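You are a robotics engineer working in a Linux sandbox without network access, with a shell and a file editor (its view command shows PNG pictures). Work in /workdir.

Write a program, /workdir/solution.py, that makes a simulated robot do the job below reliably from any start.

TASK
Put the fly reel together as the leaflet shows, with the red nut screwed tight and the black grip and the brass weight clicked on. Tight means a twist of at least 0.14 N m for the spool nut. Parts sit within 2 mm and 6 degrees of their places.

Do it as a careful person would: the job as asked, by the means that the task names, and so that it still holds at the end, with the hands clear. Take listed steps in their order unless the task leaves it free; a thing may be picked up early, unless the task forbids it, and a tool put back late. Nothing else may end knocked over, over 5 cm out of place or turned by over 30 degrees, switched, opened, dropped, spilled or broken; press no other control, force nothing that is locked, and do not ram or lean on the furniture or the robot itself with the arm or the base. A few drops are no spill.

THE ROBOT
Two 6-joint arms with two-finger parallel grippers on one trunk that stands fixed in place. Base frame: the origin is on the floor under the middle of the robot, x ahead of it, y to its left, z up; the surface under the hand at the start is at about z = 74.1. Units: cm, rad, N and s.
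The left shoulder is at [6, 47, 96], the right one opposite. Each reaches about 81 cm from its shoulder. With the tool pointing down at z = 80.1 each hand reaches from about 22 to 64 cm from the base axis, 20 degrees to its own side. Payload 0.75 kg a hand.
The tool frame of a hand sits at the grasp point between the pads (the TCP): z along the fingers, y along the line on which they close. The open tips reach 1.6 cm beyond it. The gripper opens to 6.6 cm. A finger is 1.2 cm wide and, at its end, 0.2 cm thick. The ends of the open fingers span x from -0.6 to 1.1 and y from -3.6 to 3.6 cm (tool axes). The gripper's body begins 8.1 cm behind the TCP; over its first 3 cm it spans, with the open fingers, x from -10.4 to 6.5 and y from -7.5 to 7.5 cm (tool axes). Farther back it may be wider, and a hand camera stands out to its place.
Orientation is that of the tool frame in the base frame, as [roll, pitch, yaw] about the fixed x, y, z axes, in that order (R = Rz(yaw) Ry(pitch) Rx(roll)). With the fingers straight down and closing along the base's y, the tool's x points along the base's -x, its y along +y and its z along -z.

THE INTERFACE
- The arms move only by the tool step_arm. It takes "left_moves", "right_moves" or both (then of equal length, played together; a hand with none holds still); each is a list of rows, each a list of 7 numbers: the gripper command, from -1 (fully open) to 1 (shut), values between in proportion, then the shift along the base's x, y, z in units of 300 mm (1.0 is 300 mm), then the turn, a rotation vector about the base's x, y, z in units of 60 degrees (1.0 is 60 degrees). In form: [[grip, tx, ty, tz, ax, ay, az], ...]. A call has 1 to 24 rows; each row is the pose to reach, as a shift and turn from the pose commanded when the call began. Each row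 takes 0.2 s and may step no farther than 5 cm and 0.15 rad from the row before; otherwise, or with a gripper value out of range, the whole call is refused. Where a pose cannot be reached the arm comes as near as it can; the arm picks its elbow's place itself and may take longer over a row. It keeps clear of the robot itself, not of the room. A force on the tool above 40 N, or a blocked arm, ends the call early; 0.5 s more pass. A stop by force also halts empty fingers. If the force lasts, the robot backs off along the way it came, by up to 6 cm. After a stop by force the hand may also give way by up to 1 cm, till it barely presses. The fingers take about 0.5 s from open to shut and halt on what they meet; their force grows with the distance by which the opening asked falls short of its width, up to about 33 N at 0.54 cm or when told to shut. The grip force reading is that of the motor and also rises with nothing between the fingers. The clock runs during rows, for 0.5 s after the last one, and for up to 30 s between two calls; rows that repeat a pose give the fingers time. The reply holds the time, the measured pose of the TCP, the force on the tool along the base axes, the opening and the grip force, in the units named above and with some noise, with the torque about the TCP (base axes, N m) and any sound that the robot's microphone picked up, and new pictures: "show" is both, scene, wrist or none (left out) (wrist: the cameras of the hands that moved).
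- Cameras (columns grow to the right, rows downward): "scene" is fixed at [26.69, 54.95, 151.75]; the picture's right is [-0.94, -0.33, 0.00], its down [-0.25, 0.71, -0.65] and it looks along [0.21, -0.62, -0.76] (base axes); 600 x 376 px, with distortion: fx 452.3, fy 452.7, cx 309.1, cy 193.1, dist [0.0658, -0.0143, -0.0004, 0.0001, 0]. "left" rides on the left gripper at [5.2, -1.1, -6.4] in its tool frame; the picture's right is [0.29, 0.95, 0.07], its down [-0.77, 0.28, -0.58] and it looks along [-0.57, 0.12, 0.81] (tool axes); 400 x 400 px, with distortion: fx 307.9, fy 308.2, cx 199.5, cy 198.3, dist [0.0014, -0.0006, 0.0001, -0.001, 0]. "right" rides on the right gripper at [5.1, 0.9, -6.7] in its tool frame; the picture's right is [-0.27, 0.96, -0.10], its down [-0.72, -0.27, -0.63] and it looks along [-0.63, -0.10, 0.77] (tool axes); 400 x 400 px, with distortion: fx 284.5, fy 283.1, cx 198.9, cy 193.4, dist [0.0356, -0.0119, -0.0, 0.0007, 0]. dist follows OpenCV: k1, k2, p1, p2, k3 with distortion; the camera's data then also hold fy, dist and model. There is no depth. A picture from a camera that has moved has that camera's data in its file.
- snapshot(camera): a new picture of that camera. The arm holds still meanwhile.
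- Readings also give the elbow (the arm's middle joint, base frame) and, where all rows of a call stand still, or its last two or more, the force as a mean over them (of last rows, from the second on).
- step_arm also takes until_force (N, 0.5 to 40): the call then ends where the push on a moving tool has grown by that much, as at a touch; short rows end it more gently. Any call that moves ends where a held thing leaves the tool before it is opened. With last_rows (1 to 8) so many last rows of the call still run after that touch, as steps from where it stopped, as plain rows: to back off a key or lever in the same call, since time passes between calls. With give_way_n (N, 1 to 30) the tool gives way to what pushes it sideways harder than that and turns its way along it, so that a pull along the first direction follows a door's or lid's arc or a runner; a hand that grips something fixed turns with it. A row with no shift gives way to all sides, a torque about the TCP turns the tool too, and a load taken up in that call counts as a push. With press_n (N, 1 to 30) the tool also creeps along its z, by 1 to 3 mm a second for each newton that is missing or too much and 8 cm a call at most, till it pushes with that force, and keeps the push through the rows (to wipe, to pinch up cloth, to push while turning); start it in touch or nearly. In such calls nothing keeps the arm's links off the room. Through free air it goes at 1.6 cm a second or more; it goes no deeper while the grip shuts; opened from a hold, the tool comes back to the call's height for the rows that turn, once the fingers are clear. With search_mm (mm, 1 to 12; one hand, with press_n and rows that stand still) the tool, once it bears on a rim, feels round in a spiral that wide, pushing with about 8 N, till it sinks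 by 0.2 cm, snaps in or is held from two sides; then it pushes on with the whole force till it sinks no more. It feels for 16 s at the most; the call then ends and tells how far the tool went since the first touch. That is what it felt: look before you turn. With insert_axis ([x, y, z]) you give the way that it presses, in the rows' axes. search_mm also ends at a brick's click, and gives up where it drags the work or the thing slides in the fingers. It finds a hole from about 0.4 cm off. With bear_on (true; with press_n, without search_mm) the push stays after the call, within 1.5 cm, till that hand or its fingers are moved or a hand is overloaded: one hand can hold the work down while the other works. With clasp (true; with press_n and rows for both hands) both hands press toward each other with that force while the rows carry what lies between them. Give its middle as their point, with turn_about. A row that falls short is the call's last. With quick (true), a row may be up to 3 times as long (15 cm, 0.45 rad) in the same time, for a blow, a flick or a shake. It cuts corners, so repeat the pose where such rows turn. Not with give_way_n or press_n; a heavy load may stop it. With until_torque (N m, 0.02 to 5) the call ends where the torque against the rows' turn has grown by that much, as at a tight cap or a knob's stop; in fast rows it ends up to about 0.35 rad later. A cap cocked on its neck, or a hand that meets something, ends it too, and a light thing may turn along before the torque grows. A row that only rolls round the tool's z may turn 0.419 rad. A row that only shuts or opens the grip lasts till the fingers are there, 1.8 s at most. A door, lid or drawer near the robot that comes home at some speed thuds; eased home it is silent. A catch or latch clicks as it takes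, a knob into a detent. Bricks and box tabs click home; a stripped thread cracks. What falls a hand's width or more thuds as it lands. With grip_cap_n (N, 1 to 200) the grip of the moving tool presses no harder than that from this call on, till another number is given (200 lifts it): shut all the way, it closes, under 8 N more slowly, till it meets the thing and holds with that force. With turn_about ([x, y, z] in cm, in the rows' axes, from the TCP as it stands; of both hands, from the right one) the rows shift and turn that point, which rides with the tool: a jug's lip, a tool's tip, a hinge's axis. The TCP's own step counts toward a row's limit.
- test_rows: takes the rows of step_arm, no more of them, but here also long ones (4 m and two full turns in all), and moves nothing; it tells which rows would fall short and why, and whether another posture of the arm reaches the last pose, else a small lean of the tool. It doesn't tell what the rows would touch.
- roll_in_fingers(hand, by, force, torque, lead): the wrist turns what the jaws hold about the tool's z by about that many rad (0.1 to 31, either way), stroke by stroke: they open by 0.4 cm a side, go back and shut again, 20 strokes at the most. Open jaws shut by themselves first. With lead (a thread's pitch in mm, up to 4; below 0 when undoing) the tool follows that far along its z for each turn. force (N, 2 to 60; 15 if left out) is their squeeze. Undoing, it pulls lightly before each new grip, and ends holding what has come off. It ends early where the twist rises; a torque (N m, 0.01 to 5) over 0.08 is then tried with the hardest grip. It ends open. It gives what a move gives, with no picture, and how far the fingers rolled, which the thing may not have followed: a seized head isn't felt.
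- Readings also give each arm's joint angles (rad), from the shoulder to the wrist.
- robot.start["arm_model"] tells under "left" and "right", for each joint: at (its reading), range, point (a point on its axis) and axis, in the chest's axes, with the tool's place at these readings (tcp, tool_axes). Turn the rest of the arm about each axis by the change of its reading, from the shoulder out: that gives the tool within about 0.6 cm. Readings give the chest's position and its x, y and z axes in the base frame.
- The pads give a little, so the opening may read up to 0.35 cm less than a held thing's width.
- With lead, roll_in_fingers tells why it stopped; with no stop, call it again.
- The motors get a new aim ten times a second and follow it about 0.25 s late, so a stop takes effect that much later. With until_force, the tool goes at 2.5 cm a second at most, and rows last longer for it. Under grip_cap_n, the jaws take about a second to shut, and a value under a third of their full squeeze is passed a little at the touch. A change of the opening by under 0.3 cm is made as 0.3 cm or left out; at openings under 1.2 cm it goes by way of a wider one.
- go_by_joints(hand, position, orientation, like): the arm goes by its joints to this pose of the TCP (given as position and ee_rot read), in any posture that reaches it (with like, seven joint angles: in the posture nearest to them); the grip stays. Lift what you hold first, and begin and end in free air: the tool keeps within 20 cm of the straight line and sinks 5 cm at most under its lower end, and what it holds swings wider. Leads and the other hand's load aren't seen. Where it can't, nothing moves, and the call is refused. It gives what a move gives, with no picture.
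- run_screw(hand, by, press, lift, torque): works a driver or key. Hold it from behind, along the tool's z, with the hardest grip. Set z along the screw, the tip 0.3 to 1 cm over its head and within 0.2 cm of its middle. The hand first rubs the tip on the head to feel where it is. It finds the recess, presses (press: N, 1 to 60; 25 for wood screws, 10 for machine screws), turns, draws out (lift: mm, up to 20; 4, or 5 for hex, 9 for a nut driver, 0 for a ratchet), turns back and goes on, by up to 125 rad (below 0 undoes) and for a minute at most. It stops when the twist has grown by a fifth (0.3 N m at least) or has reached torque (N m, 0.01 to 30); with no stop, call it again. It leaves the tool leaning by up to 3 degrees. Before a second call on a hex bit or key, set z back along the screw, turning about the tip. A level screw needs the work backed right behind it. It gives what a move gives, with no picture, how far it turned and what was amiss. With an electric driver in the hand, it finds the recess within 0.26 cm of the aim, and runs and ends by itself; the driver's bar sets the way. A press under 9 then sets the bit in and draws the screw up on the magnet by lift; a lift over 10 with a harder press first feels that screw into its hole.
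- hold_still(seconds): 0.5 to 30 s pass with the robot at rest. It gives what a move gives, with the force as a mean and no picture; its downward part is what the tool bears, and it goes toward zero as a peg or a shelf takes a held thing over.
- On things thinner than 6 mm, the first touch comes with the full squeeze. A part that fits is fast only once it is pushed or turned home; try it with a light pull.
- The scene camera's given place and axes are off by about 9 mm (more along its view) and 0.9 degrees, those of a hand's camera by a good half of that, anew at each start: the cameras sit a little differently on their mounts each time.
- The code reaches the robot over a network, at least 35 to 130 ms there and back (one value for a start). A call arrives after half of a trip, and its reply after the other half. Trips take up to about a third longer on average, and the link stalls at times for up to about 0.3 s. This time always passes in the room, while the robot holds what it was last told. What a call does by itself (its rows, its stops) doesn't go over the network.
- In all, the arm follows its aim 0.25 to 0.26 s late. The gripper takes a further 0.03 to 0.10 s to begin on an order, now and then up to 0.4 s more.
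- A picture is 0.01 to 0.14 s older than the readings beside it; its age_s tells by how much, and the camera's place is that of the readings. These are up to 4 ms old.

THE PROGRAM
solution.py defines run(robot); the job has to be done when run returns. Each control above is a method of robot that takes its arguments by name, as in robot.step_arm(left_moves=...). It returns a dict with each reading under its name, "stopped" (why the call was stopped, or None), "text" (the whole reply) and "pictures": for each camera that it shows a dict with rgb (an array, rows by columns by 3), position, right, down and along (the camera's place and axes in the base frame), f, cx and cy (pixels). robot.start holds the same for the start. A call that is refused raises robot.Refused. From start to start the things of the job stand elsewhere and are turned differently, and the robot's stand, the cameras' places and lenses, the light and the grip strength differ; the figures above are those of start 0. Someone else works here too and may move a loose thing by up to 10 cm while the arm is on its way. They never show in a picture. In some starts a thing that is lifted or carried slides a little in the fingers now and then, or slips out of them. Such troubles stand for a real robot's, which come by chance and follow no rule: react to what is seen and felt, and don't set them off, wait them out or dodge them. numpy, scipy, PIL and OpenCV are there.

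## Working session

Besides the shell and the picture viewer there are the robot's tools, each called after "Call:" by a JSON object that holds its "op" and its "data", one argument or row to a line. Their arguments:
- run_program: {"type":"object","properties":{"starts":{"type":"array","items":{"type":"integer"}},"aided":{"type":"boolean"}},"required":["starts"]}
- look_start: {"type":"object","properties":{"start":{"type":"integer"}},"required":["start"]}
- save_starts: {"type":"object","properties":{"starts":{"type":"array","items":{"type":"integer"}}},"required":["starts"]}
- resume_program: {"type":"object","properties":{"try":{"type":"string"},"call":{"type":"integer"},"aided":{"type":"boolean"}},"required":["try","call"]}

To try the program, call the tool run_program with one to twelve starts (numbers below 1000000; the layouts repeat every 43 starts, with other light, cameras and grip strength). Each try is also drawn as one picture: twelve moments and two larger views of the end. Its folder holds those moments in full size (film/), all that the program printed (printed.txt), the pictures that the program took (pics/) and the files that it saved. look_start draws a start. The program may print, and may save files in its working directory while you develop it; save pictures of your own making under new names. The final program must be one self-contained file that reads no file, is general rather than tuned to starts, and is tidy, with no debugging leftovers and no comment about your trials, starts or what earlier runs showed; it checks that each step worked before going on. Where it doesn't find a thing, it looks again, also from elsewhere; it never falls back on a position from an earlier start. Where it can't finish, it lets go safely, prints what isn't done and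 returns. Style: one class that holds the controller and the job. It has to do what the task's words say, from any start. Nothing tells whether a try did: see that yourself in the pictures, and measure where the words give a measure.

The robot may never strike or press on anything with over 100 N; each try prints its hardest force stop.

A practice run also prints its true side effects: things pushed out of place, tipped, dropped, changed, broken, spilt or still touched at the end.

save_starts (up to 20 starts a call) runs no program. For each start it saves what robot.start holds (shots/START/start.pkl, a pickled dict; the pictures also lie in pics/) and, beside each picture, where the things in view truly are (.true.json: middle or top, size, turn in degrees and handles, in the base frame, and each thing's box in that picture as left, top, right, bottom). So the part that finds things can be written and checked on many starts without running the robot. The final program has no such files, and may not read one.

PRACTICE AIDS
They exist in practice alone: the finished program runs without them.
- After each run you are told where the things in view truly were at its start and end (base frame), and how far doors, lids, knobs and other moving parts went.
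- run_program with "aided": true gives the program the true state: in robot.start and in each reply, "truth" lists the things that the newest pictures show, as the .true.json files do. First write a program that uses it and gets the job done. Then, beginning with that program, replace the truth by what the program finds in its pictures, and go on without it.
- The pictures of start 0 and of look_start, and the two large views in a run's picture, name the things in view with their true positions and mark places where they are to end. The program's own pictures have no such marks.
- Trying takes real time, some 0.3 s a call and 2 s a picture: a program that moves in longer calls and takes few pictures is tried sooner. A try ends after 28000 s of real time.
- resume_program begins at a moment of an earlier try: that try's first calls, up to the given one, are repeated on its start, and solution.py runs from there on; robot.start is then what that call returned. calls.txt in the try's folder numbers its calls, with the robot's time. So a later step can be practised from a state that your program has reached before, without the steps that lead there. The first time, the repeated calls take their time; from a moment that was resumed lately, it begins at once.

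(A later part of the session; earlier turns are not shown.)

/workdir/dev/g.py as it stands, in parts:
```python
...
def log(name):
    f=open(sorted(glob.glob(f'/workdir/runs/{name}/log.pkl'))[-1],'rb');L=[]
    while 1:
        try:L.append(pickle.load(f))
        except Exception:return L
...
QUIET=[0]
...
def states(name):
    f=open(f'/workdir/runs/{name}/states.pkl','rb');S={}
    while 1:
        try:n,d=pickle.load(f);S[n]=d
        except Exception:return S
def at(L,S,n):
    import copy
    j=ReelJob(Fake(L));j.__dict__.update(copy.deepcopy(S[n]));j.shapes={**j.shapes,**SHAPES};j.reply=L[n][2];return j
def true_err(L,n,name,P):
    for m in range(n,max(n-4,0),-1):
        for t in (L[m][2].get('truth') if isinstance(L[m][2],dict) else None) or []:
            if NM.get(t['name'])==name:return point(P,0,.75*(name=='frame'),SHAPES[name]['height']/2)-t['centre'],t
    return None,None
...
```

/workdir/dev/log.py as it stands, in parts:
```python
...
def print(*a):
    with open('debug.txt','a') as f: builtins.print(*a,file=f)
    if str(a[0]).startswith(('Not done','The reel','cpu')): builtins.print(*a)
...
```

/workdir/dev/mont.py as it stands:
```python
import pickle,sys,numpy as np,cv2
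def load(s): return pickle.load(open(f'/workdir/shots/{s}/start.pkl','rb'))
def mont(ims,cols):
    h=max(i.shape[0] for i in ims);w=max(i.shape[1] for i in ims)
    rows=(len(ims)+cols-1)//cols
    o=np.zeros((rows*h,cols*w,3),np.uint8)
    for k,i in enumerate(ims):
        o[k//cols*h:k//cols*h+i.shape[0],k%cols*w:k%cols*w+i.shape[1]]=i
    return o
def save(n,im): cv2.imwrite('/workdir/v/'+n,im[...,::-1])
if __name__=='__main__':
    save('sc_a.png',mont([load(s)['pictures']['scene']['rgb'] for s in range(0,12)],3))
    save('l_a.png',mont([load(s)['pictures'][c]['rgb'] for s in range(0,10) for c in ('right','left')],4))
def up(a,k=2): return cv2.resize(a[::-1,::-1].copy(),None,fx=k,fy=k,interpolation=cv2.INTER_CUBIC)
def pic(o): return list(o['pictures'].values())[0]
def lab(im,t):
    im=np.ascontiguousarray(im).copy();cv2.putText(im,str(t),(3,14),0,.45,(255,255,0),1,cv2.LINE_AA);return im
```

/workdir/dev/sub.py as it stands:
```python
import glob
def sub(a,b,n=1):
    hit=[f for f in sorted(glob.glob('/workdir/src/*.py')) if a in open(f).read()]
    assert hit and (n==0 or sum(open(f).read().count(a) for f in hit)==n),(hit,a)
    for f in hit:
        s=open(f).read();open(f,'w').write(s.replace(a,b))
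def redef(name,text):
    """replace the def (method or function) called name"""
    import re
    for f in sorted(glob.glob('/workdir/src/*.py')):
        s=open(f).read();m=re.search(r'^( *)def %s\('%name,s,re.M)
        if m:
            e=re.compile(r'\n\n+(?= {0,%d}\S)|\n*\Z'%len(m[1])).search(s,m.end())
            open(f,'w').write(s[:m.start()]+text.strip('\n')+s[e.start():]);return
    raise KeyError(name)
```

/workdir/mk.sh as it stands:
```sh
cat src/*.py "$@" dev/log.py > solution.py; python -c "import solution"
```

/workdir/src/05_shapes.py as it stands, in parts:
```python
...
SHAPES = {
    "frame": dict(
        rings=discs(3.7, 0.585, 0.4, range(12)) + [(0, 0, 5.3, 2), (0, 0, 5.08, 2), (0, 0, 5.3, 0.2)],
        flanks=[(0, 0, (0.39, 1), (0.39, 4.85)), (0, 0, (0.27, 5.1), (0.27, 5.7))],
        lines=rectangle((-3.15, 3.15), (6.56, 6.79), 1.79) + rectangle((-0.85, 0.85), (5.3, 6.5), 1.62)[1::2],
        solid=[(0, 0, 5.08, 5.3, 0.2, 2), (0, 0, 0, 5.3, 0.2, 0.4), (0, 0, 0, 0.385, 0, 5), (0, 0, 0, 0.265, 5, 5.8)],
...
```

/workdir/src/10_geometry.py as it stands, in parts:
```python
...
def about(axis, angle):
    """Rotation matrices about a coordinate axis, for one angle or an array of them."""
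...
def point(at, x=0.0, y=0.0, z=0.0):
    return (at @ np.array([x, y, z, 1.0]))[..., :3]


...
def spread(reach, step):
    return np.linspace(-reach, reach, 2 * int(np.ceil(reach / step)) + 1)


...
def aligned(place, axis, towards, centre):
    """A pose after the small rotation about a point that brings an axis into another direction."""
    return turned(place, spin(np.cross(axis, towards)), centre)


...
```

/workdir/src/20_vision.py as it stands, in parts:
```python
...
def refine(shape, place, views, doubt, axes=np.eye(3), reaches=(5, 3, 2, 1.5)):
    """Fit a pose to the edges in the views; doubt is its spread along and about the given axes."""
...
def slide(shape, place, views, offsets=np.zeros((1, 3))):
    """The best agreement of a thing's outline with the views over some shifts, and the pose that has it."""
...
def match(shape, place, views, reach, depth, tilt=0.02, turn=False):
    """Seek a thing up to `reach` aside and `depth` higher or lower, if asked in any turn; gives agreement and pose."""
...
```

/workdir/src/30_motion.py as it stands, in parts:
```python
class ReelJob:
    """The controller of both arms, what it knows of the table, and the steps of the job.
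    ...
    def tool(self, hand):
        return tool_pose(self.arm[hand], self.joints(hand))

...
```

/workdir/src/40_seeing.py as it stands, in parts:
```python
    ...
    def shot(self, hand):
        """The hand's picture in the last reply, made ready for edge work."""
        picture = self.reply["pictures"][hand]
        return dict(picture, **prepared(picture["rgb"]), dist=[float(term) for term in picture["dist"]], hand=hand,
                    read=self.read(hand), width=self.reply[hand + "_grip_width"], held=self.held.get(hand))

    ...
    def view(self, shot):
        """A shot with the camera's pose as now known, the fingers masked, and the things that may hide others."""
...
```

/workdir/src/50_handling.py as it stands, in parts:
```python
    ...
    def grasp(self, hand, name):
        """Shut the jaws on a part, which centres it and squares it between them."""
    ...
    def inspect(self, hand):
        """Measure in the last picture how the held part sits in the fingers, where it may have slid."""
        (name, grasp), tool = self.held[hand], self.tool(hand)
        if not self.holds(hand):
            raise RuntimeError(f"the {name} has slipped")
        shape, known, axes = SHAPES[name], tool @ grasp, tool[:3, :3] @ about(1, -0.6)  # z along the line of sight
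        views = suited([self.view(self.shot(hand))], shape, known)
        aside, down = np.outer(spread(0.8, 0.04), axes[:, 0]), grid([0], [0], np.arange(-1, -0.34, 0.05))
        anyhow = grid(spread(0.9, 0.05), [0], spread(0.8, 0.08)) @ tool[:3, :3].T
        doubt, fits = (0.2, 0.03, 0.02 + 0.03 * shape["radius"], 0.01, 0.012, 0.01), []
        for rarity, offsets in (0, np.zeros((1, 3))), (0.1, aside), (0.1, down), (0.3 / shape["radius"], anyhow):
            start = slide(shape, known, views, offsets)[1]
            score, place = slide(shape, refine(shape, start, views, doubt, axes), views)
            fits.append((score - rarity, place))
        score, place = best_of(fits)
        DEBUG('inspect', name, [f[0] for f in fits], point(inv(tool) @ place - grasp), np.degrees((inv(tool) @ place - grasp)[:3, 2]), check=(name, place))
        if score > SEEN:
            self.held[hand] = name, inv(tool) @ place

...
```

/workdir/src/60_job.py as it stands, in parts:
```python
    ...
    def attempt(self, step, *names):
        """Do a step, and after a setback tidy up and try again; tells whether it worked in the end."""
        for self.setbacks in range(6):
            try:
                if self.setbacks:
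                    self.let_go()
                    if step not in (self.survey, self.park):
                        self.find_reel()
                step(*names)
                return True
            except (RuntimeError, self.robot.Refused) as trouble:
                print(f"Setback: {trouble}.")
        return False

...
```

```bash
cd /workdir && cp -r src old/src_ctx10 && cat > dev/i2.py <<'EOF'
from g import *
import re,os
# collect every grip inspection: state + truth
out=[]
for f in sorted(glob.glob('/workdir/runs/0[23]*/debug.txt')):
    R=f.split('/')[-2]
    if R<'029':continue
    ns=[];new=False
    for l in open(f):
        if ' grasp ' in l:new=True
        m=re.match(r'(\d+) inspect grip \[(.*?)\].*TRUE \w+ \[(.*?)\] tilt (\d+)/(\d+)',l)
        if m and new and norm(np.array(m[3].split(),float))<2:
            ns.append(int(m[1]));new=False
    if not ns or not os.path.exists(f'/workdir/runs/{R}/states.pkl') or not os.path.exists(f'/workdir/runs/{R}/log.pkl'):continue
    L=log(R);S=states(R)
    for n in ns:
        if n not in S:continue
        j=at(L,S,n)
        hand=[h for h in j.held][0]
        t=true_err(L,n,'grip',np.eye(4))[1]
        st={k:v for k,v in L[0][2].items() if k not in('pictures','truth')}
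        out.append((R,n,S[n],L[n][2],L[0][2],t))
    print(R,ns,flush=True)
pickle.dump(out,open('/workdir/dev/grips.pkl','wb'))
EOF
cd dev && time python i2.py | tail -5; ls -la grips.pkl; cat ../src/30_motion.py
```

```text
035_start450 [79, 484]
035_start454 [60]
035_start458 [494, 514, 532]
035_start462 [499, 517]
035_start466 [56, 464]
-rw-r--r-- 1 agent agent 159440997 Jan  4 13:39 grips.pkl
class ReelJob:
    """The controller of both arms, what it knows of the table, and the steps of the job.

    A step that goes wrong raises RuntimeError and is then tried afresh.
    """

    def __init__(self, robot):
        self.robot, self.reply = robot, robot.start
        self.arm, self.errors, self.mount, self.aim = {}, {}, {}, {}
        for hand in HANDS:
            picture = robot.start["pictures"][hand]
            camera = pose(np.transpose([picture[axis] for axis in ("right", "down", "along")]), picture["position"])
            self.arm[hand], self.errors[hand] = read_arm(robot.start, hand), 0 * ERROR_SIZES
            self.mount[hand] = inv(read_tool(robot.start, hand)) @ camera
        self.jaws = dict.fromkeys(HANDS, WIDE)
        self.level = 74.4                  # height of the mat, until it is measured
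        self.shapes = dict(SHAPES)
        self.places = {"trunk": shift()}   # poses of the things that are not in a hand
        self.held = {}                     # hand: name of a part and its pose in the tool's axes
        self.built = []                    # the parts that are on their pegs
        self.mistaken = []                 # name and spot, where a close look did not show that part
        self.snapped = False               # whether the part in work was heard to click on
        self.sightings, self.misfit = [], 0.0
        self.setbacks, self.dice = 0, np.random.default_rng(0)

    # ------------------------------------------------------------ moving

    def read(self, hand):
        return joint_angles(self.arm[hand], read_tool(self.reply, hand))

    def joints(self, hand):
        read = self.read(hand)
        return read + misreading(self.arm[hand], read, self.errors[hand])

    def tool(self, hand):
        return tool_pose(self.arm[hand], self.joints(hand))

    def settle(self, hand):
        """Command the pose that the arm stands at, so that the rows' origin is known."""
        read = self.read(hand)
        aim = self.aim[hand] = tool_pose(self.arm[hand], read - trailing(self.arm[hand], read, 0))
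        try:
            self.reply = self.robot.go_by_joints(
                hand=hand, position=aim[:3, 3].tolist(), like=list(self.reply[hand + "_joint angles"]),
                orientation=Rotation.from_matrix(aim[:3, :3]).as_euler("xyz").tolist())
        except self.robot.Refused:
            self.aim[hand] = read_tool(self.reply, hand)

    def send(self, hand, aims, show="none"):
        """Play commanded poses as rows of step_arm."""
        poses = [self.aim[hand]]
        for aim in aims:
            poses += list(between(poses[-1], aim, steps_for(poses[-1], aim, 4.5, 0.145)))
        for first in range(1, len(poses), 21):
            origin, batch = poses[first - 1], poses[first:first + 21]
            rows = [[1 - 2 * self.jaws[hand] / WIDE, *(aim - origin)[:3, 3] / 30,
                     *spin_of(aim[:3, :3] @ origin[:3, :3].T) * 3 / np.pi] for aim in batch]
            self.reply = self.robot.step_arm(**{hand + "_moves": np.array(rows).tolist()},
                                             show=show if first + 21 >= len(poses) else "none")
            self.snapped |= "snap" in self.reply["text"]
            self.aim[hand] = batch[-1]
            if self.reply["stopped"] or "short by" in self.reply["text"]:
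                why = self.reply["stopped"] or "it fell short"
                self.settle(hand)
                raise RuntimeError(f"the {hand} arm stopped ({why})")

    def follow(self, hand, path, push=0.0, rest=0, show="none"):
        """Go through true joint angles, allowing for friction, and bear down with a force if asked."""
        arm, errors, path = self.arm[hand], self.errors[hand], np.array(path)
        if not np.isfinite(path).all():
            raise RuntimeError(f"the {hand} arm does not reach that far")
        read = path - misreading(arm, path - misreading(arm, path, errors), errors)
        way = np.clip(np.diff(np.vstack([self.read(hand), read]), axis=0) / 0.002, -1, 1)
        if push:
            way[:, 1:3] = 1, 0
        aims = list(tool_pose(arm, read - trailing(arm, read, way) + push * yielding(arm, read[-1])))
        self.send(hand, aims + aims[-1:] * (rest + (show != "none")), show)

    def line(self, hand, goal, stride=0.7, **how):
        start = self.tool(hand)
        self.follow(hand, joint_angles(self.arm[hand], between(start, goal, steps_for(start, goal, stride))), **how)

    def set_jaws(self, hand, opening, show="none"):
        self.jaws[hand] = min(opening, WIDE)
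        self.send(hand, [self.aim[hand]] * 2, show)
        return self.reply[hand + "_grip_width"]

    def gaps(self, points, but=()):
        """How far points are from the nearest thing; until the leaflet is found, all that lies far ahead counts."""
        gaps = [distance_to(self.shapes[name], carry(inv(place), points))
                for name, place in self.places.items() if name not in but]
        if "leaflet" not in self.places:
            front, rise = max(self.places.get("frame", shift())[0, 3] + 7, 46), points[..., 2] - self.level
            gaps.append(np.maximum((front - points[..., 0]) * np.cos(SLOPE) + rise * np.sin(SLOPE), rise - 27))
        return np.min(gaps, axis=0)

    def room(self, hand, tools, opening=WIDE, but=()):
        """For each tool pose, the gaps around the balls that stand for the hand and for what it holds."""
        finger = np.array(FINGER_BALLS) + (0, opening / 2, 0, 0)
        balls = [*finger, *finger * (1, -1, 1, 1), *HAND_BALLS, (*point(self.mount[hand], z=-2), 2.2)]
        if hand in self.held:
            name, grasp = self.held[hand]
            radius = SHAPES[name]["radius"]
            rim = about(2, np.arange(8) * np.pi / 4) @ (0.75 * radius, 0, 0.2 * radius)
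            balls += [(*spot, 0.4 * radius) for spot in carry(grasp, rim) if name not in but]
        balls = np.array(balls)
        q = joint_angles(self.arm[hand], tools)
        read = tool_pose(self.arm[hand], q - misreading(self.arm[hand], q, self.errors[hand]))
        guard = distance_to(TRUNK_GUARD, carry(read, balls[:, :3]))
        return np.fmin(self.gaps(carry(tools, balls[:, :3]), but), guard) - balls[:, 3]

    def travel(self, hand, goal, show="none"):
        """Swing to a pose by the joints, drawing the arm in as far as the things in between require."""
        other = HANDS[hand == "left"]
        if goal is not PARKED[hand] and norm((self.tool(other) - PARKED[other])[:3, 3]) > 8:
            self.travel(other, PARKED[other])
        arm = self.arm[hand]
        ends = np.array([self.joints(hand), joint_angles(arm, goal)])
        if not np.isfinite(ends).all():
            raise RuntimeError(f"the {hand} arm does not reach that far")
        inward = (joint_angles(arm, PARKED[hand]) - ends) * (0, 1, 1, 1, 1, 0)
        ways = []
        for shares in itertools.product((0, 0.12, 0.3, 0.6, 1), repeat=2):
            stops = np.array([ends[0], *ends + inward * np.c_[list(shares)], ends[1]])
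            tools = tool_pose(arm, stops)
            counts = [max(steps_for(tools[i], tools[i + 1], 3), int(np.abs(stops[i + 1] - stops[i]).max() / 0.12))
                      for i in range(3)]
            path = np.vstack([np.linspace(stops[i], stops[i + 1], counts[i] + 1)[1:]
                              for i in range(3) if i == 1 or shares[i // 2]])
            gap = self.room(hand, tool_pose(arm, path), self.reply[hand + "_grip_width"]).min()
            ways.append((len(path) - 60 * min(gap, 2), path))
        self.follow(hand, min(ways, key=lambda way: way[0])[1], show=show)

    def lower(self, hand, goal, stride):
        """Go straight down to a pose in steps; gives how far above it something holds the tool up, or zero."""
        height = (self.tool(hand) - goal)[2, 3]
        for step in np.linspace(height, 0, int(abs(height) / stride) + 2)[1:]:
            self.line(hand, shift(z=step) @ goal, 0.6 * stride)
            height = (self.tool(hand) - goal)[2, 3]
            DEBUG('lower', step, (self.tool(hand) - shift(z=step) @ goal)[:3, 3], self.reply[hand + "_contact_force"])
            if height > step + (0.25 if self.reply[hand + "_contact_force"][2] > 5.5 else 0.4):
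                return height
        return 0.0

    def circle(self, hand, centre, radius, sink=0.0, twist=0.0, push=0.0):
        """Wiggle the tool about a pose, in rounds that widen and close again."""
        steps = np.arange(1, 21)
        sizes = np.minimum(np.minimum(steps / 5, (20 - steps) / 4), 1)
        offsets = np.c_[radius * sizes * np.cos(steps), radius * sizes * np.sin(steps), -sink * steps / 20]
        tools = turned(centre, about(2, twist * sizes * np.sin(1.7 * steps)), point(centre @ PINCH))
        self.follow(hand, joint_angles(self.arm[hand], pose(np.eye(3), offsets) @ tools), push)

    def press(self, hand, name, goal, most):
        """Push a part down towards a tool pose, harder whenever it stalls, until it clicks on or sits firmly."""
        force, stalled = 7.0, False
        for _ in range(40):
            x, y, height = point(self.tool(hand) - goal)
            if height < 0.15 and name not in CLICK_ON:
                most = min(most, force + 4 * (force < 20))
            if force > most or height < -0.7 or self.snapped:
                break
            aim = shift(*-0.7 * np.clip((x, y), -0.22, 0.22), height) @ goal
            if stalled and name not in CLICK_ON and height > 0.3:
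                self.circle(hand, aim, 0.25, twist=0.08, push=force)
            else:
                self.line(hand, aim, push=force, rest=1)
            DEBUG('press', force, (self.tool(hand) - goal)[:3, 3], self.reply[hand + "_contact_force"])
            stalled = height - (self.tool(hand) - goal)[2, 3] < 0.2
            force += 4 * stalled

    def reaches(self, spot):
        """How far a point is from each shoulder, seen from above."""
        return np.array([norm((spot - self.arm[hand]["shoulder"])[..., :2], axis=-1) for hand in HANDS])

    def reel_hand(self):
        """The hand whose shoulder is nearer to the reel, and the way it heads to get there."""
        hand = HANDS[self.reaches(point(self.places["frame"])).argmin()]
        return hand, heading(point(self.places["frame"]) - self.arm[hand]["shoulder"])


real	0m14.699s
user	0m9.925s
sys	0m2.954s
```

```bash
cd /workdir/dev && cat > i3.py <<'EOF'
from g import *
import copy
QUIET[0]=1
D=pickle.load(open('grips.pkl','rb'))
class F:
    def __init__(s,st):s.start=st
rows=[]
for R,n,S,rep,st,t in D:
    j=ReelJob(F(st));j.__dict__.update(copy.deepcopy(S));j.shapes={**j.shapes,**SHAPES};j.reply=rep
    hand=list(j.held)[0];name,grasp=j.held[hand];tool=j.tool(hand)
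    if t is None or abs(grasp[1,2])>0.7:continue
    shape, known, axes = SHAPES[name], tool @ grasp, tool[:3, :3] @ about(1, -0.6)
    views=[j.view(j.shot(hand))]
    doubt=(0.2, 0.03, 0.02 + 0.03 * shape["radius"], 0.01, 0.012, 0.01)
    aside=np.outer(spread(0.8, 0.04), axes[:, 0])
    sc=[]
    for a in (-0.24,-0.16,-0.08,0,0.08,0.16,0.24):
        k=aligned(known,known[:3,2],known[:3,2]+a*tool[:3,1],point(known,z=2.31))
        s=slide(shape,refine(shape,slide(shape,k,views,aside)[1],views,doubt,axes),views)[0]
        s=max(s,slide(shape,refine(shape,k,views,doubt,axes),views)[0])
        sc.append(s)
    mt=np.degrees(np.arccos(known[2,2]))
    rows.append((R,n,mt,t['tilt'],np.array(sc)))
for r in rows:
    if r[4].argmax()!=3 or (r[2]<20 and min(r[3],180-r[3])>3): print(r[0],r[1],'%.0f'%r[2],r[3],r[4],r[4].argmax()-3)
print(len(rows))
EOF
time python i3.py
```

```text
029_start16 475 90 91 [0.2  0.3  0.78 0.63 0.13 0.12 0.08] -1
029_start16 494 0 1 [0.77 0.8  0.81 0.79 0.76 0.74 0.71] -1
029_start18 437 0 2 [0.67 0.63 0.69 0.68 0.58 0.57 0.65] -1
029_start29 460 0 4 [0.22 0.26 0.26 0.35 0.72 0.32 0.29] 1
030_start12 504 0 7 [0.69 0.67 0.66 0.63 0.56 0.58 0.58] -3
030_start15 460 0 3 [0.08 0.21 0.28 0.75 0.76 0.24 0.15] 1
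030_start31 470 1 10 [0.79 0.88 0.46 0.26 0.2  0.11 0.11] -2
030_start34 442 1 3 [0.64 0.68 0.63 0.58 0.55 0.54 0.59] -2
030_start35 482 1 10 [0.7  0.71 0.68 0.7  0.73 0.71 0.7 ] 1
030_start35 503 0 3 [0.42 0.41 0.42 0.47 0.53 0.44 0.45] 1
031_start24 452 0 1 [0.73 0.68 0.75 0.76 0.78 0.75 0.7 ] 1
031_start33 613 0 1 [0.17 0.21 0.32 0.83 0.84 0.31 0.2 ] 1
031_start34 57 0 13 [0.74 0.8  0.31 0.09 0.04 0.04 0.05] -2
031_start34 557 0 4 [0.39 0.4  0.35 0.43 0.63 0.23 0.19] 1
031_start36 62 0 3 [0.11 0.1  0.23 0.87 0.89 0.19 0.13] 1
031_start39 541 89 90 [0.33 0.3  0.59 0.59 0.32 0.28 0.15] -1
031_start39 564 0 10 [0.14 0.16 0.22 0.39 0.64 0.92 0.52] 2
031_start9 75 90 90 [0.3  0.44 0.59 0.39 0.24 0.2  0.11] -1
033_start11 618 90 92 [0.39 0.37 0.86 0.78 0.49 0.32 0.19] -1
033_start19 575 0 1 [0.47 0.51 0.67 0.67 0.67 0.69 0.64] 2
033_start36 60 0 2 [0.14 0.18 0.28 0.89 0.89 0.14 0.16] 1
033_start37 562 0 3 [0.74 0.75 0.7  0.69 0.67 0.67 0.57] -2
033_start6 534 1 0 [0.78 0.83 0.8  0.8  0.81 0.87 0.78] 2
033_start9 592 90 89 [0.23 0.31 0.74 0.69 0.35 0.2  0.12] -1
033_start9 613 0 4 [0.11 0.15 0.21 0.73 0.73 0.36 0.17] 0
034_start1 532 90 90 [0.1  0.13 0.18 0.3  0.7  0.37 0.29] 1
034_start1 552 0 2 [0.71 0.69 0.66 0.61 0.63 0.72 0.67] 2
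034_start16 563 0 9 [0.16 0.7  0.45 0.15 0.08 0.18 0.17] -2
034_start2 774 0 12 [0.66 0.72 0.32 0.22 0.23 0.19 0.16] -2
034_start20 586 90 89 [0.34 0.38 0.51 0.59 0.69 0.59 0.45] 1
034_start20 607 0 2 [0.71 0.69 0.72 0.78 0.81 0.8  0.77] 1
034_start36 60 0 3 [0.1  0.18 0.23 0.86 0.9  0.17 0.14] 1
034_start4 503 1 1 [0.19 0.22 0.29 0.63 0.78 0.25 0.17] 1
034_start8 619 0 2 [0.18 0.15 0.19 0.77 0.89 0.3  0.27] 1
035_start430 62 0 1 [0.74 0.79 0.82 0.8  0.8  0.79 0.72] -1
035_start442 496 0 8 [0.07 0.12 0.13 0.11 0.83 0.89 0.12] 2
035_start446 457 90 89 [0.16 0.25 0.24 0.62 0.69 0.31 0.23] 1
035_start446 477 1 0 [0.6  0.74 0.65 0.7  0.71 0.68 0.62] -2
035_start446 495 0 9 [0.23 0.3  0.28 0.33 0.43 0.63 0.37] 2
035_start446 549 1 10 [0.25 0.26 0.27 0.29 0.31 0.62 0.52] 2
035_start450 79 1 2 [0.77 0.76 0.67 0.6  0.63 0.63 0.62] -3
035_start458 514 0 1 [0.74 0.76 0.76 0.72 0.73 0.68 0.74] -1
035_start462 499 0 3 [0.44 0.41 0.56 0.49 0.42 0.43 0.39] -1
035_start466 56 0 9 [0.07 0.12 0.06 0.12 0.71 0.76 0.26] 2
136
real	0m44.197s
user	0m54.125s
sys	0m0.939s
```

```bash
cd /workdir/dev && python - <<'EOF'
from sub import *
sub('''        doubt, fits = (0.2, 0.03, 0.02 + 0.03 * shape["radius"], 0.01, 0.012, 0.01), []
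        for rarity, offsets in (0, np.zeros((1, 3))), (0.1, aside), (0.1, down), (0.3 / shape["radius"], anyhow):
            start = slide(shape, known, views, offsets)[1]
''','''        guesses = [(0, known, np.zeros((1, 3))), (0.1, known, aside), (0.1, known, down),
                   (0.3 / shape["radius"], known, anyhow)]
        for slant in (-0.16, -0.08, 0.08, 0.16) if name == "grip" else ():  # it can rock on its flared end
            axis = known[:3, 2]
            guesses.append((0.14, aligned(known, axis, axis + slant * tool[:3, 1], point(known, z=2.3)), aside))
        doubt, fits = (0.2, 0.03, 0.02 + 0.03 * shape["radius"], 0.01, 0.012, 0.01), []
        for rarity, guess, offsets in guesses:
            start = slide(shape, guess, views, offsets)[1]
''')
EOF
cat > i4.py <<'EOF'
from g import *
import copy
QUIET[0]=1
D=pickle.load(open('grips.pkl','rb'))
class F:
    def __init__(s,st):s.start=st
for R,n,S,rep,st,t in D:
    j=ReelJob(F(st));j.__dict__.update(copy.deepcopy(S));j.shapes={**j.shapes,**SHAPES};j.reply=rep
    hand=list(j.held)[0];name,g0=j.held[hand];tool=j.tool(hand)
    if t is None:continue
    j.inspect(hand);g1=j.held[hand][1]
    ch=np.degrees(np.arccos(min(1,g0[:3,2]@g1[:3,2])))
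    mt=np.degrees(np.arccos((tool@g1)[2,2]))
    if ch>2.5 or (mt<20 and abs(mt-min(t['tilt'],180-t['tilt']))>3):print(R,n,'changed %.0f model %.0f true %d'%(ch,mt,t['tilt']),point(g1-g0))
EOF
python i4.py
```

```text
029_start16 475 changed 4 model 90 true 91 [0.02 0.16 0.  ]
029_start29 460 changed 4 model 5 true 4 [ 0.   -0.17 -0.02]
030_start12 504 changed 0 model 0 true 7 [-0.02  0.   -0.02]
030_start31 470 changed 9 model 9 true 10 [0.13 0.38 0.05]
030_start35 482 changed 0 model 1 true 10 [-0.03  0.01 -0.01]
031_start34 57 changed 0 model 0 true 13 [0. 0. 0.]
031_start34 557 changed 4 model 4 true 4 [-0.05 -0.15 -0.02]
031_start39 564 changed 9 model 9 true 10 [ 0.02 -0.35  0.01]
031_start9 75 changed 5 model 90 true 90 [0.08 0.21 0.05]
033_start9 613 changed 1 model 1 true 4 [ 0.14 -0.07  0.04]
034_start1 532 changed 5 model 90 true 90 [ 0.18 -0.18  0.1 ]
034_start16 563 changed 9 model 9 true 9 [0.02 0.36 0.02]
034_start2 774 changed 9 model 10 true 12 [ 0.03  0.4  -0.01]
035_start442 496 changed 9 model 9 true 8 [ 0.   -0.33  0.02]
035_start446 495 changed 9 model 9 true 9 [-0.02 -0.35 -0.04]
035_start446 549 changed 9 model 9 true 10 [-0.01 -0.4  -0.03]
035_start450 79 changed 9 model 9 true 2 [ 0.    0.37 -0.03]
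035_start466 56 changed 9 model 9 true 9 [ 0.15 -0.33  0.1 ]
```

```bash
cd /workdir && cat src/40_seeing.py
```

```text
    # ------------------------------------------------------------ seeing

    def shot(self, hand):
        """The hand's picture in the last reply, made ready for edge work."""
        picture = self.reply["pictures"][hand]
        return dict(picture, **prepared(picture["rgb"]), dist=[float(term) for term in picture["dist"]], hand=hand,
                    read=self.read(hand), width=self.reply[hand + "_grip_width"], held=self.held.get(hand))

    def lens(self, hand, errors):
        """The camera in the tool's axes; what is left of its error turns about the fingertips."""
        return shift(z=TIPS) @ nudge(errors[14:]) @ shift(z=-TIPS) @ self.mount[hand]

    def view(self, shot):
        """A shot with the camera's pose as now known, the fingers masked, and the things that may hide others."""
        hand, arm, errors = shot["hand"], self.arm[shot["hand"]], self.errors[shot["hand"]]
        tool = tool_pose(arm, shot["read"] + misreading(arm, shot["read"], errors))
        clear = np.pad(np.ones(np.subtract(shot["field"].shape, 6), np.uint8), 3)
        for side in -1, 1:
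            corners = np.add(FINGER_CORNERS, (0, shot["width"] / 2, 0)) * (1, side, 1)
            pixels = project(shot, carry(inv(self.mount[hand]), corners)).astype(np.int32)
            cv2.fillConvexPoly(clear, cv2.convexHull(pixels), 0)
        around = [(SHAPES[name], place) for name, place in self.places.items() if "solid" in self.shapes[name]]
        if shot["held"]:
            around.append((SHAPES[shot["held"][0]], tool @ shot["held"][1]))
        return dict(shot, camera=tool @ self.lens(hand, errors), clear=clear > 0, field=shot["field"] * clear,
                    around=around)

    def fit_mount(self, hand, shots):
        """Find how the camera sits on the hand from the edges of the open fingers."""
        def both_fingers(edges):
            return dict(lines=[np.add(edge, (0, WIDE / 2, 0)) * (1, side, 1) for edge in edges for side in (-1, 1)])

        fingers, faceted = both_fingers(FINGER_EDGES), both_fingers(FINGER_EDGES + FINGER_FACETS)
        clear = np.pad(np.ones(np.subtract(shots[0]["field"].shape, 6), bool), 3)
        views = [dict(shot, camera=self.mount[hand], clear=clear, around=()) for shot in shots]
        steady = dict(views[0], field=clear * np.mean([edge_field(shot["image"], 2, 2.2) for shot in shots], axis=0))
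        axes = self.mount[hand][:3, :3]
        aside = grid(spread(1.5, 0.06), spread(1.5, 0.06), [0]) @ axes.T
        fits = [slide(faceted, shift(*depth * axes[:, 2]), [steady], aside) for depth in spread(3, 0.1)]
        tool = best_of((score * trace(steady, faceted, tool)[3] ** 0.3, tool) for score, tool in fits)[1]
        self.mount[hand] = inv(refine(fingers, tool, views, [1] * 3 + [0.002] * 3)) @ self.mount[hand]

    def calibrate(self):
        """Fit both arms' errors so that all sightings of the frame agree for as long as it stayed in one place."""
        hands, stays, read, seen, doubt = (np.array([shot[key] for shot in self.sightings])
                                           for key in ("hand", "stay", "read", "seen", "doubt"))
        mean = (stays[:, None] == stays) / doubt ** 2
        mean /= mean.sum(1, keepdims=True)
        first = np.unique(stays, return_index=True)[1]

        def places(scaled):
            out = np.zeros_like(seen)
            for hand, errors in zip(HANDS, scaled.reshape(2, -1) * ERROR_SIZES):
                own, arm = hands == hand, self.arm[hand]
                tools = tool_pose(arm, read[own] + misreading(arm, read[own], errors))
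                out[own] = tools @ self.lens(hand, errors) @ seen[own]
            return out

        def misses(scaled):
            found = places(scaled)
            phase = 12 * heading(found[:, :, 0])
            facts = np.c_[point(found), 6 * found[:, :2, 2], 0.6 * np.cos(phase), 0.6 * np.sin(phase)]
            off = np.append((facts - mean @ facts) / doubt[:, None], mean[first] @ found[:, :2, 2] / slants)
            return np.r_[off / (1 + (off / 3) ** 2) ** 0.3, scaled]

        start = np.ravel([self.errors[hand] / ERROR_SIZES for hand in HANDS])
        slants = np.c_[[0.002 if self.even(spot, 5.5) else 0.015 for spot in point(places(start)[first])]]
        fit = least_squares(misses, start, max_nfev=12)
        return fit.cost, dict(zip(HANDS, fit.x.reshape(2, -1) * ERROR_SIZES))

    def sight(self, shot):
        """Measure the frame in one shot and calibrate on it; where that fits badly, the frame was moved."""
        shape, view = SHAPES["frame"], self.view(shot)
        score, place = match(shape, greenest([view], self.level), [view], 2.4, 2.4, 0.1, turn=True)
        share, seen = trace(view, shape, place)[3], inv(view["camera"]) @ place
        if score < 0.52 or share < 0.5:
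            DEBUG('frame not seen', score, share)
            return
        stay = self.sightings[-1]["stay"] if self.sightings else 0
        doubt = (0.02 + norm(point(seen)) ** 2 / 40000) / share ** 2
        self.sightings.append(dict(shot, stay=stay, seen=seen, doubt=doubt, score=score))
        misfit, errors = self.calibrate()
        DEBUG('frame', shot["hand"], stay, score, share, misfit - self.misfit, point(place - self.places["frame"]))
        if misfit > self.misfit + 25 and norm(point(place - self.places["frame"])) > 0.8:
            self.sightings[-1]["stay"] += 1
            misfit, errors = self.calibrate()
        self.misfit, self.errors = misfit, errors
        self.places["frame"] = self.view(shot)["camera"] @ seen
        self.level = self.places["frame"][2, 3]

    def review(self):
        """Measure each sighting again, starting from the best one of its stay, and calibrate anew."""
        for shot in self.sightings:
            best = best_of((other["score"] - 3 * other["doubt"], other)
                           for other in self.sightings if other["stay"] == shot["stay"])[1]
            view, guess = self.view(shot), self.view(best)["camera"] @ best["seen"]
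            shot["seen"] = inv(view["camera"]) @ match(SHAPES["frame"], guess, [view], 0.3, 0.4, 0.1)[1]
        self.misfit, self.errors = self.calibrate()
        views = [self.view(shot) for shot in self.sightings[-4:] if shot["stay"] == self.sightings[-1]["stay"]]
        guess = views[-1]["camera"] @ views[-1]["seen"]
        self.places["frame"] = match(SHAPES["frame"], guess, views, 0.2, 0.1, turn=True)[1]
        self.level = self.places["frame"][2, 3]

    def vantages(self, hand, target, distance):
        """Reachable tool poses with room that show a point in the part of the picture that the fingers leave free."""
        yaw, lean = grid(spread(3, 0.25), spread(0.6, 0.15)).T
        tools = pose(hand_turn(yaw, lean), target) @ shift(*-point(self.mount[hand], 0, -0.22 * distance, distance))
        q, rays = joint_angles(self.arm[hand], tools), point(tools @ self.mount[hand]) - target
        good = (leeway(self.arm[hand], q) > 0.05) & (self.room(hand, tools).min(-1) > 2.5)
        good &= (tools[:, 2, 3] > self.level + 8.5) & (rays[:, 2] > 0.5 * distance)
        good &= target[0] + rays[:, 0] / rays[:, 2] * (TRUNK_TOP - target[2]) > TRUNK_FRONT + 1
        return dict(tool=tools[good], q=q[good], yaw=yaw[good], lean=lean[good], ray=rays[good] / distance)

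    def look_from(self, hand, vantages, costs):
        if not len(costs):
            raise RuntimeError(f"the {hand} hand has no place to look from")
        self.jaws[hand] = WIDE
        self.travel(hand, vantages["tool"][self.jittered(costs).argmin()], "wrist")
        return self.shot(hand)

    def look_at(self, target, count=2, nearest=17):
        """Shots of a point from different sides, as close as there is room, by the hand that is better placed."""
        for distance in np.arange(nearest, 40, 1.5):
            options = {hand: self.vantages(hand, target, distance) for hand in HANDS}
            choices = {hand: min(len(options[hand]["q"]), 25) for hand in HANDS}
            if max(choices.values()) >= 12:
                break
        hand = max(HANDS, key=lambda hand: 2 * choices[hand] + 10 * min(choices[hand], 8)
                   - norm(point(self.tool(hand)) - target))
        vantages, shots = options[hand], []
        costs = 2 * (1 - vantages["ray"][:, 2])
        for _ in range(count):
            shots.append(self.look_from(hand, vantages, costs + 0.3 * norm(vantages["q"] - self.joints(hand), axis=1)))
            ray = (point(self.tool(hand) @ self.mount[hand]) - target) / distance
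            costs = costs + 4 * beyond(0.6, norm(vantages["ray"] - ray, axis=1))
        return shots

    def jittered(self, costs):
        """Costs with some chance added after a setback, so that the next try goes another way."""
        return costs + 0.4 * self.setbacks * self.dice.random(np.shape(costs))

    def inside_mat(self, spots):
        """How far points lie within the mat's edge."""
        return ((13, 27) - np.abs(carry(inv(self.places["mat"]), spots)[..., :2])).min(-1)

    def even(self, spot, radius):
        """Whether a thing of some radius lies level at a spot, not across the mat's edge."""
        return "mat" in self.places and not -radius < self.inside_mat(spot)[0] < radius / 3

    def find_leaflet(self, views):
        """Place the leaflet on the leaning plane that holds most of the marks seen above the table."""
        marks = print_marks(views) - (0, 0, self.level)
        marks = marks[(marks[:, 2] > 2.5) & (marks[:, 2] < 28) & (np.abs(marks[:, 0] - 70) < 30)]
        planes = []
        for turn in about(2, spread(0.7, 0.02)) @ about(1, SLOPE):
            depth, side = (marks @ turn)[:, :2].T
            for far in np.arange(25, 90, 0.4):
                on = np.abs(depth - far) < 0.6
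                planes.append((on.sum(), (turn, far, side[on])))
        count, (turn, far, side) = best_of(planes)
        DEBUG('leaflet', count, len(marks))
        if count >= 25:
            low, high = np.percentile(side, (2, 98))
            slack = max(42 - (high - low), 2)
            self.shapes["leaflet"] = dict(boxes=[((0, low - slack, 0), (10, high + slack, 30))])
            self.places["leaflet"] = pose(turn, (*turn[:2, 0] * far / np.cos(SLOPE) ** 2, self.level))

    def find_board(self, name, field, views):
        """Place the mat or the washer rest where a map's edges best follow its rectangle."""
        shape = SHAPES[name]
        points, tangents = outline(shape, np.array([0, 0, 200.0]), CELL)
        score, spot, yaw = max((*peaks(echo(field, points @ about(2, -yaw), tangents @ about(2, -yaw), 0.3), 1)[0], yaw)
                               for yaw in np.arange(-1, 1, 0.04))
        DEBUG(name, score)
        self.places[name] = refine(shape, pose(about(2, yaw), (*spot, self.level)), views,
                                   (0.5, 0.5, 0.01, 0.001, 0.001, 0.05), reaches=(8, 5, 3))

    def attitudes(self, shape, foot):
        """The poses in which a part can rest at a point, each with its rarity and the play in its tilt."""
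        radius, height, out = shape["radius"], shape["height"], (foot - point(self.places["frame"]))[:2]
        tall = height > 2 * radius
        poses = [(0.1 * tall, 0.02, shift(*foot))]
        if not shape.get("through", True):  # on its head
            poses.append((0.3, 0.02, shift(*foot) @ pose(about(0, np.pi), (0, 0, height))))
        if radius < 1.5:  # on its side
            profile = shape["flanks"][0][2:]
            (thin, _), (thick, at) = profile[0], max(profile)
            axis = about(1, np.pi / 2 - (thick - thin) / max(at, 1))
            poses.append((0.1 - 0.1 * tall, 0.02, shift(*foot) @ pose(axis, (-height / 2, 0, thin))))
        elif abs(norm(out) - 5.2) < radius:  # propped on the frame's rim
            for tilt in -0.8, -0.4, 0.25, 0.55, 0.85:
                centre = *foot[:2], self.level + 0.2 + radius * abs(np.sin(tilt))
                poses.append((0.05, 0.2, pose(about(2, heading(out)) @ about(1, tilt), centre)))
        return poses

    def examine(self, name, foot, views, reach, depth):
        """Try a part in each attitude near a point, in the best views of it; gives agreement and pose."""
        def poorness(view):
            ray = point(view["camera"]) - foot
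            return ray @ ray / ray[2]

        shape, fits, views = SHAPES[name], [], sorted(views, key=poorness)
        views = list(itertools.islice((view for view in views if trace(view, shape, shift(*foot))[3] > 0.6), 4))
        for rarity, play, guess in self.attitudes(shape, foot) if views else ():
            score, place = match(shape, guess, views, reach, depth, play, turn=True)
            if not shape.get("through", True) and not lying(place):  # only on its head does it show its dark bore
                score -= place[2, 2] * np.clip(hollowness(shape, place, views) - 0.25, 0, 0.3)
            score -= 0.4 * beyond(self.level - 0.5, underside(shape, place)[2])
            fits.append((score - rarity - off_colour(name, place, views) - 0.12 / len(views) ** 2, place))
        return best_of(fits)

    def odd_on_table(self, name, spot):
        """How much speaks against a loose part at a spot: it is close to other things, or far off the mat."""
        column = np.c_[[spot] * 2, self.level + np.array([0.1, 1.4])]
        near = carry(self.places["mat"], SHAPES["mat"]["lines"])[..., 0].min()
        odds = 0.5 * beyond(2, self.gaps(column, but=("mat", "rest", "trunk")).min())
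        odds += min(0.05 * beyond(near + 1, spot[0]), 0.3) + 0.5 * beyond(18, spot[0])
        if name == "grip":  # the trough between the rest's rails is as dark as the grip
            odds += beyond(0.4, distance_to(SHAPES["rest"], carry(inv(self.places["rest"]), column))[1])
        return odds + 0.1 * beyond(np.abs(spot), (68, 44)).sum()

    def odd_on_reel(self, name, spot):
        """How much speaks against a part that has fallen on the reel: the spot is far from it, or a peg is there."""
        spindle, *pegs = (norm(point(self.seat(other))[:2] - spot) for other in PEGS if self.on_reel(PEGS[other][0]))
        return beyond(spindle, 8 + SHAPES[name]["radius"]) + (min(pegs) < 0.9)

    def detect(self, name, views, maps, oddness, reach):
        """Seek a part in top views, each keyed by the height that it rests at in that one; gives merit and pose."""
        spots = []
        for floor, layers in maps.items():
            for score, spot in peaks(likeness(name, *layers), 100):
                score -= 0.25 * sum(other == name and norm(wrong[:2] - spot) < 2 for other, wrong in self.mistaken)
                spots.append((score - oddness(name, spot), np.r_[spot, self.level + max(floor, 0)]))
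        spots.sort(key=lambda entry: -entry[0])
        fits = [(score, *self.examine(name, spot, views, reach, 0.4)) for score, spot in spots[:8]
                if score > spots[0][0] - 0.4 * reach]
        DEBUG(name, [np.r_[f[:2], middle(SHAPES[name], f[2]), f[2][2, 2]].round(2).tolist() for f in sorted(fits, key=lambda f: -f[0] - f[1])[:3] if f[2] is not None])
        DEBUG(keep=(spots, fits))
        return best_of((rough + fine, place) for rough, fine, place in fits)

    def scan(self):
        """Shots of the whole table from above."""
        shots = []
        for hand, side in zip(HANDS, (1, -1)):
            for x, y in (24, 34), (39, 34), (54, 34), (54, 19), (54, 4), (39, 4), (24, 4), (24, 19), (39, 19):
                vantages = self.vantages(hand, np.array([x, side * y, self.level]), 30)
                costs = np.abs(vantages["yaw"]) + 3 * np.abs(vantages["lean"] - (x - 69) / 100)
                if len(costs):
                    shots.append(self.look_from(hand, vantages, costs))
        return shots

    def take_stock(self, shots):
        """Find the furniture and all loose parts in the shots of a scan; those plain to see claim their spots first."""
        loose = [name for name in TOPS if name not in self.built]
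        self.places = {name: place for name, place in self.places.items() if name not in loose}
        views = [self.view(shot) for shot in shots]
        maps = {z: top_view(views, self.level + z) for z in (0.3, 1.1, 2.1)}
        self.find_leaflet(views)
        for name in "mat", "rest":
            self.find_board(name, maps[0.3][1], views)
        for needed in 1.05, -np.inf:
            for name in [name for name in loose if name not in self.places]:
                floors = {z - TOPS[name]: maps[z] for z in maps if -0.7 < z - TOPS[name] < 1.9}
                merit, place = self.detect(name, views, floors, self.odd_on_table, 0.5)
                if merit > needed:
                    self.places[name] = place
                    for view in views:
                        view["around"].append((SHAPES[name], place))
                    DEBUG(check=(name, place))

    def search_reel(self, name):
        """Look for a part that has fallen into the reel, onto it or against it."""
        views = [self.view(shot) for shot in self.look_at(point(self.places["frame"]), 4, 26)]
        floors = (0, 3.75) if "spool" in self.built else (0.3, 1.2, 2)
        maps = {floor: top_view(views, self.level + floor + TOPS[name]) for floor in floors}
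        place = self.detect(name, views, maps, self.odd_on_reel, 1.2)[1]
        if place is not None:
            self.places[name] = place
            DEBUG(check=(name, place))

    def seat(self, name, above=0.0):
        """A part's pose on its peg."""
        base, x, _, home = PEGS[name]
        return self.places[base] @ shift(x, 0, home + above)

    def on_reel(self, name):
        """Whether a thing was last known to be within the frame's rim."""
        return name in self.places and norm(point(self.places[name] - self.places["frame"])[:2]) < 4.5

    def note(self, name, place):
        """Keep a thing's new pose; the frame and all that is on it move as one."""
        reel = [other for other in ("frame", *PEGS) if self.on_reel(other)]
        moved = shift(*point(place - self.places.get(name, place)))
        self.places.update({other: moved @ self.places[other] for other in reel if name in reel}, **{name: place})
        self.places.update({other: self.seat(other) for other in self.built if PEGS[other][0] == "spool"})

    def track(self, name, shots, reach=0.8, turn=False, depth=0.3):
        """Measure a thing anew near its known pose, a small one at its known height; gives the difference."""
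        shape, known, views = SHAPES[name], self.places[name], [self.view(shot) for shot in shots]
        score, place = match(shape, known, views, reach, depth * (shape["radius"] > 4), 0.005, turn)
        DEBUG('track', name, score, [round(trace(v, shape, place)[3], 2) for v in views], middle(shape, place - known), check=(name, place))
        if score < SEEN:
            raise RuntimeError(f"the {name} is not where it was")
        self.note(name, pins_told_apart(place, views) if turn and name == "spool" else place)
        return middle(shape, place - known)

    def locate(self, name):
        """Look closely at a loose part; where it is not, search the table again, and then the reel."""
        shape = SHAPES[name]
        for looks in range(3):
            if looks == 2:
                self.search_reel(name)
            elif name not in self.places:
                self.take_stock(self.scan())
            if name not in self.places:
                continue
            known = self.places[name]
            shots = self.look_at(middle(shape, known), 2 + lying(known), 16 + shape["radius"])
            views, (x, y, z) = [self.view(shot) for shot in shots], underside(shape, known)
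            score, place = best_of(self.examine(name, np.array([x, y, height]), views, 1.2, 0.5)
                                   for height in np.linspace(z, self.level, int(abs(z - self.level) + 1.6)))
            DEBUG('locate', name, score, check=(name, place))
            if score > SEEN + 0.14 * (looks == 2):
                self.places[name] = pins_told_apart(place, views) if name == "spool" else place
                return
            self.mistaken.append((name, middle(shape, self.places.pop(name))))
        raise RuntimeError(f"the {name} is nowhere to be seen")

    def find_reel(self):
        """Look at the reel as far as it is built; where it is not, search the table for it."""
        name = "spool" if "spool" in self.built else "frame"
        try:
            self.track(name, self.look_at(point(self.places[name]), 2, 22), 2.5, turn=True)
        except RuntimeError:
            views, height = [self.view(shot) for shot in self.scan()], self.places[name][2, 3]
            spot = point(greenest(views, height))
            if name == "spool":
                spot[:2] = peaks(likeness(name, *top_view(views, height + 2.4)), 1)[0][1]
            self.note(name, pose(self.places[name][:3, :3], spot))
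            self.track(name, self.look_at(spot, 2, 22), 2.5, turn=True)

    def find_foot(self):
        """Measure how the spool and the frame are turned; of the frame, only the foot shows beside the spool."""
        shape, shots = SHAPES["frame"], self.look_at(point(self.places["frame"], y=2.5, z=2), 3, 21)
        self.track("spool", shots, turn=True)
        views, foot = [self.view(shot) for shot in shots], dict(lines=shape["lines"], solid=shape["solid"])
        turns = pose(about(2, spread(np.pi, 0.03)), point(self.places["spool"], z=-PEGS["spool"][3]))
        score, place = best_of((evidence(foot, place, views), place) for place in turns)
        if score < 0.8:
            raise RuntimeError("the frame's foot is not to be seen")
        self.places["frame"] = refine(shape, place, views, (0.3, 0.3, 0.2, 0.005, 0.005, 0.1))
        DEBUG('foot', score, check=("frame", self.places["frame"]))

    def gauge(self, name):
        """Look at a part's peg; gives how far above its seat the part is there, or None if it is not on it."""
        shape, (base, _, tip, home) = SHAPES[name], PEGS[name]
        shots = self.look_at(point(self.seat(name, shape["height"])), 3, 16 + shape["radius"])
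        needed = SEEN - 0.04 if name in self.places else SEEN + 0.08
        self.places[name] = self.seat(name)
        try:
            self.track(base, shots, 1.5, turn=base == "spool", depth=0.3 * (name != "spool"))
        finally:
            del self.places[name]
        views = [self.view(shot) for shot in shots]
        starts = self.seat(name) @ pose(about(2, np.arange(0, 0.5, 0.131) if name == "spool" else [0]))
        rough, aside = suited(views, shape, self.seat(name)), grid(spread(0.1, 0.1), spread(0.1, 0.1), [0])
        place = best_of(slide(shape, start @ shift(z=z), rough, aside)
                        for start in starts for z in np.arange(0, tip - home, 0.2))[1]
        score, place = match(shape, place, views, 0.1, 0.2, 0.05, turn=name == "spool")
        score = (score + min(slide(shape, place, [view])[0] for view in rough)) / 2 - off_colour(name, place, views)
        off = point(inv(self.seat(name)) @ place)
        DEBUG('gauge', name, score, off, np.degrees(place[:2, 2]), [slide(shape, place, [view])[0] for view in rough], check=(name, place))
        if score < needed or norm(off[:2]) > 0.35:
            return None
        self.places[name] = place
        return off[2]
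```

```bash
cd /workdir/dev && python - <<'EOF'
from sub import *
sub('''        guesses = [(0, known, np.zeros((1, 3))), (0.1, known, aside), (0.1, known, down),
                   (0.3 / shape["radius"], known, anyhow)]
        for slant in (-0.16, -0.08, 0.08, 0.16) if name == "grip" else ():  # it can rock on its flared end
            axis = known[:3, 2]
            guesses.append((0.14, aligned(known, axis, axis + slant * tool[:3, 1], point(known, z=2.3)), aside))
''','''        still, axis = np.zeros((1, 3)), known[:3, 2]
        guesses = [(0, known, still), (0.1, known, aside), (0.1, known, down), (0.3 / shape["radius"], known, anyhow)]
        for slant in (-0.16, -0.08, 0.08, 0.16) if name == "grip" else ():  # it can rock on its flared end
            guesses.append((0.2, aligned(known, axis, axis + slant * tool[:3, 1], point(known, z=2.3)), still))
''')
EOF
python i4.py
```

```text
029_start29 460 changed 4 model 5 true 4 [ 0.   -0.17 -0.02]
030_start12 504 changed 0 model 0 true 7 [-0.02  0.   -0.02]
030_start31 470 changed 9 model 9 true 10 [0.13 0.38 0.04]
030_start35 482 changed 0 model 1 true 10 [-0.03  0.01 -0.01]
031_start34 57 changed 10 model 10 true 13 [0.02 0.43 0.04]
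031_start34 557 changed 0 model 0 true 4 [-0.   -0.02 -0.01]
031_start39 564 changed 9 model 9 true 10 [ 0.02 -0.35  0.01]
033_start9 613 changed 1 model 1 true 4 [ 0.14 -0.07  0.04]
034_start16 563 changed 9 model 9 true 9 [0.02 0.36 0.02]
034_start2 774 changed 9 model 10 true 12 [ 0.03  0.4  -0.02]
035_start442 496 changed 9 model 9 true 8 [ 0.   -0.32  0.02]
035_start446 495 changed 9 model 9 true 9 [-0.02 -0.35 -0.04]
035_start446 549 changed 9 model 9 true 10 [-0.01 -0.4  -0.03]
035_start466 56 changed 9 model 9 true 9 [ 0.15 -0.33  0.1 ]
```

```bash
cd /workdir/dev && python - <<'EOF'
from sub import *
sub('except (RuntimeError, self.robot.Refused) as trouble:','except (RuntimeError, LookupError, ValueError, self.robot.Refused) as trouble:')
EOF
cd .. && rm dev/grips.pkl; df -h . | tail -1; du -sh runs; sh mk.sh; python -c "
for s in (887,877,924,325,870,899,873,925,862,910):print(s,s%43)"
```

```text
/dev/vda        252G   18G   64G  23% /
16G	runs
887 27
877 17
924 21
325 24
870 10
899 39
873 13
925 22
862 2
910 7
```

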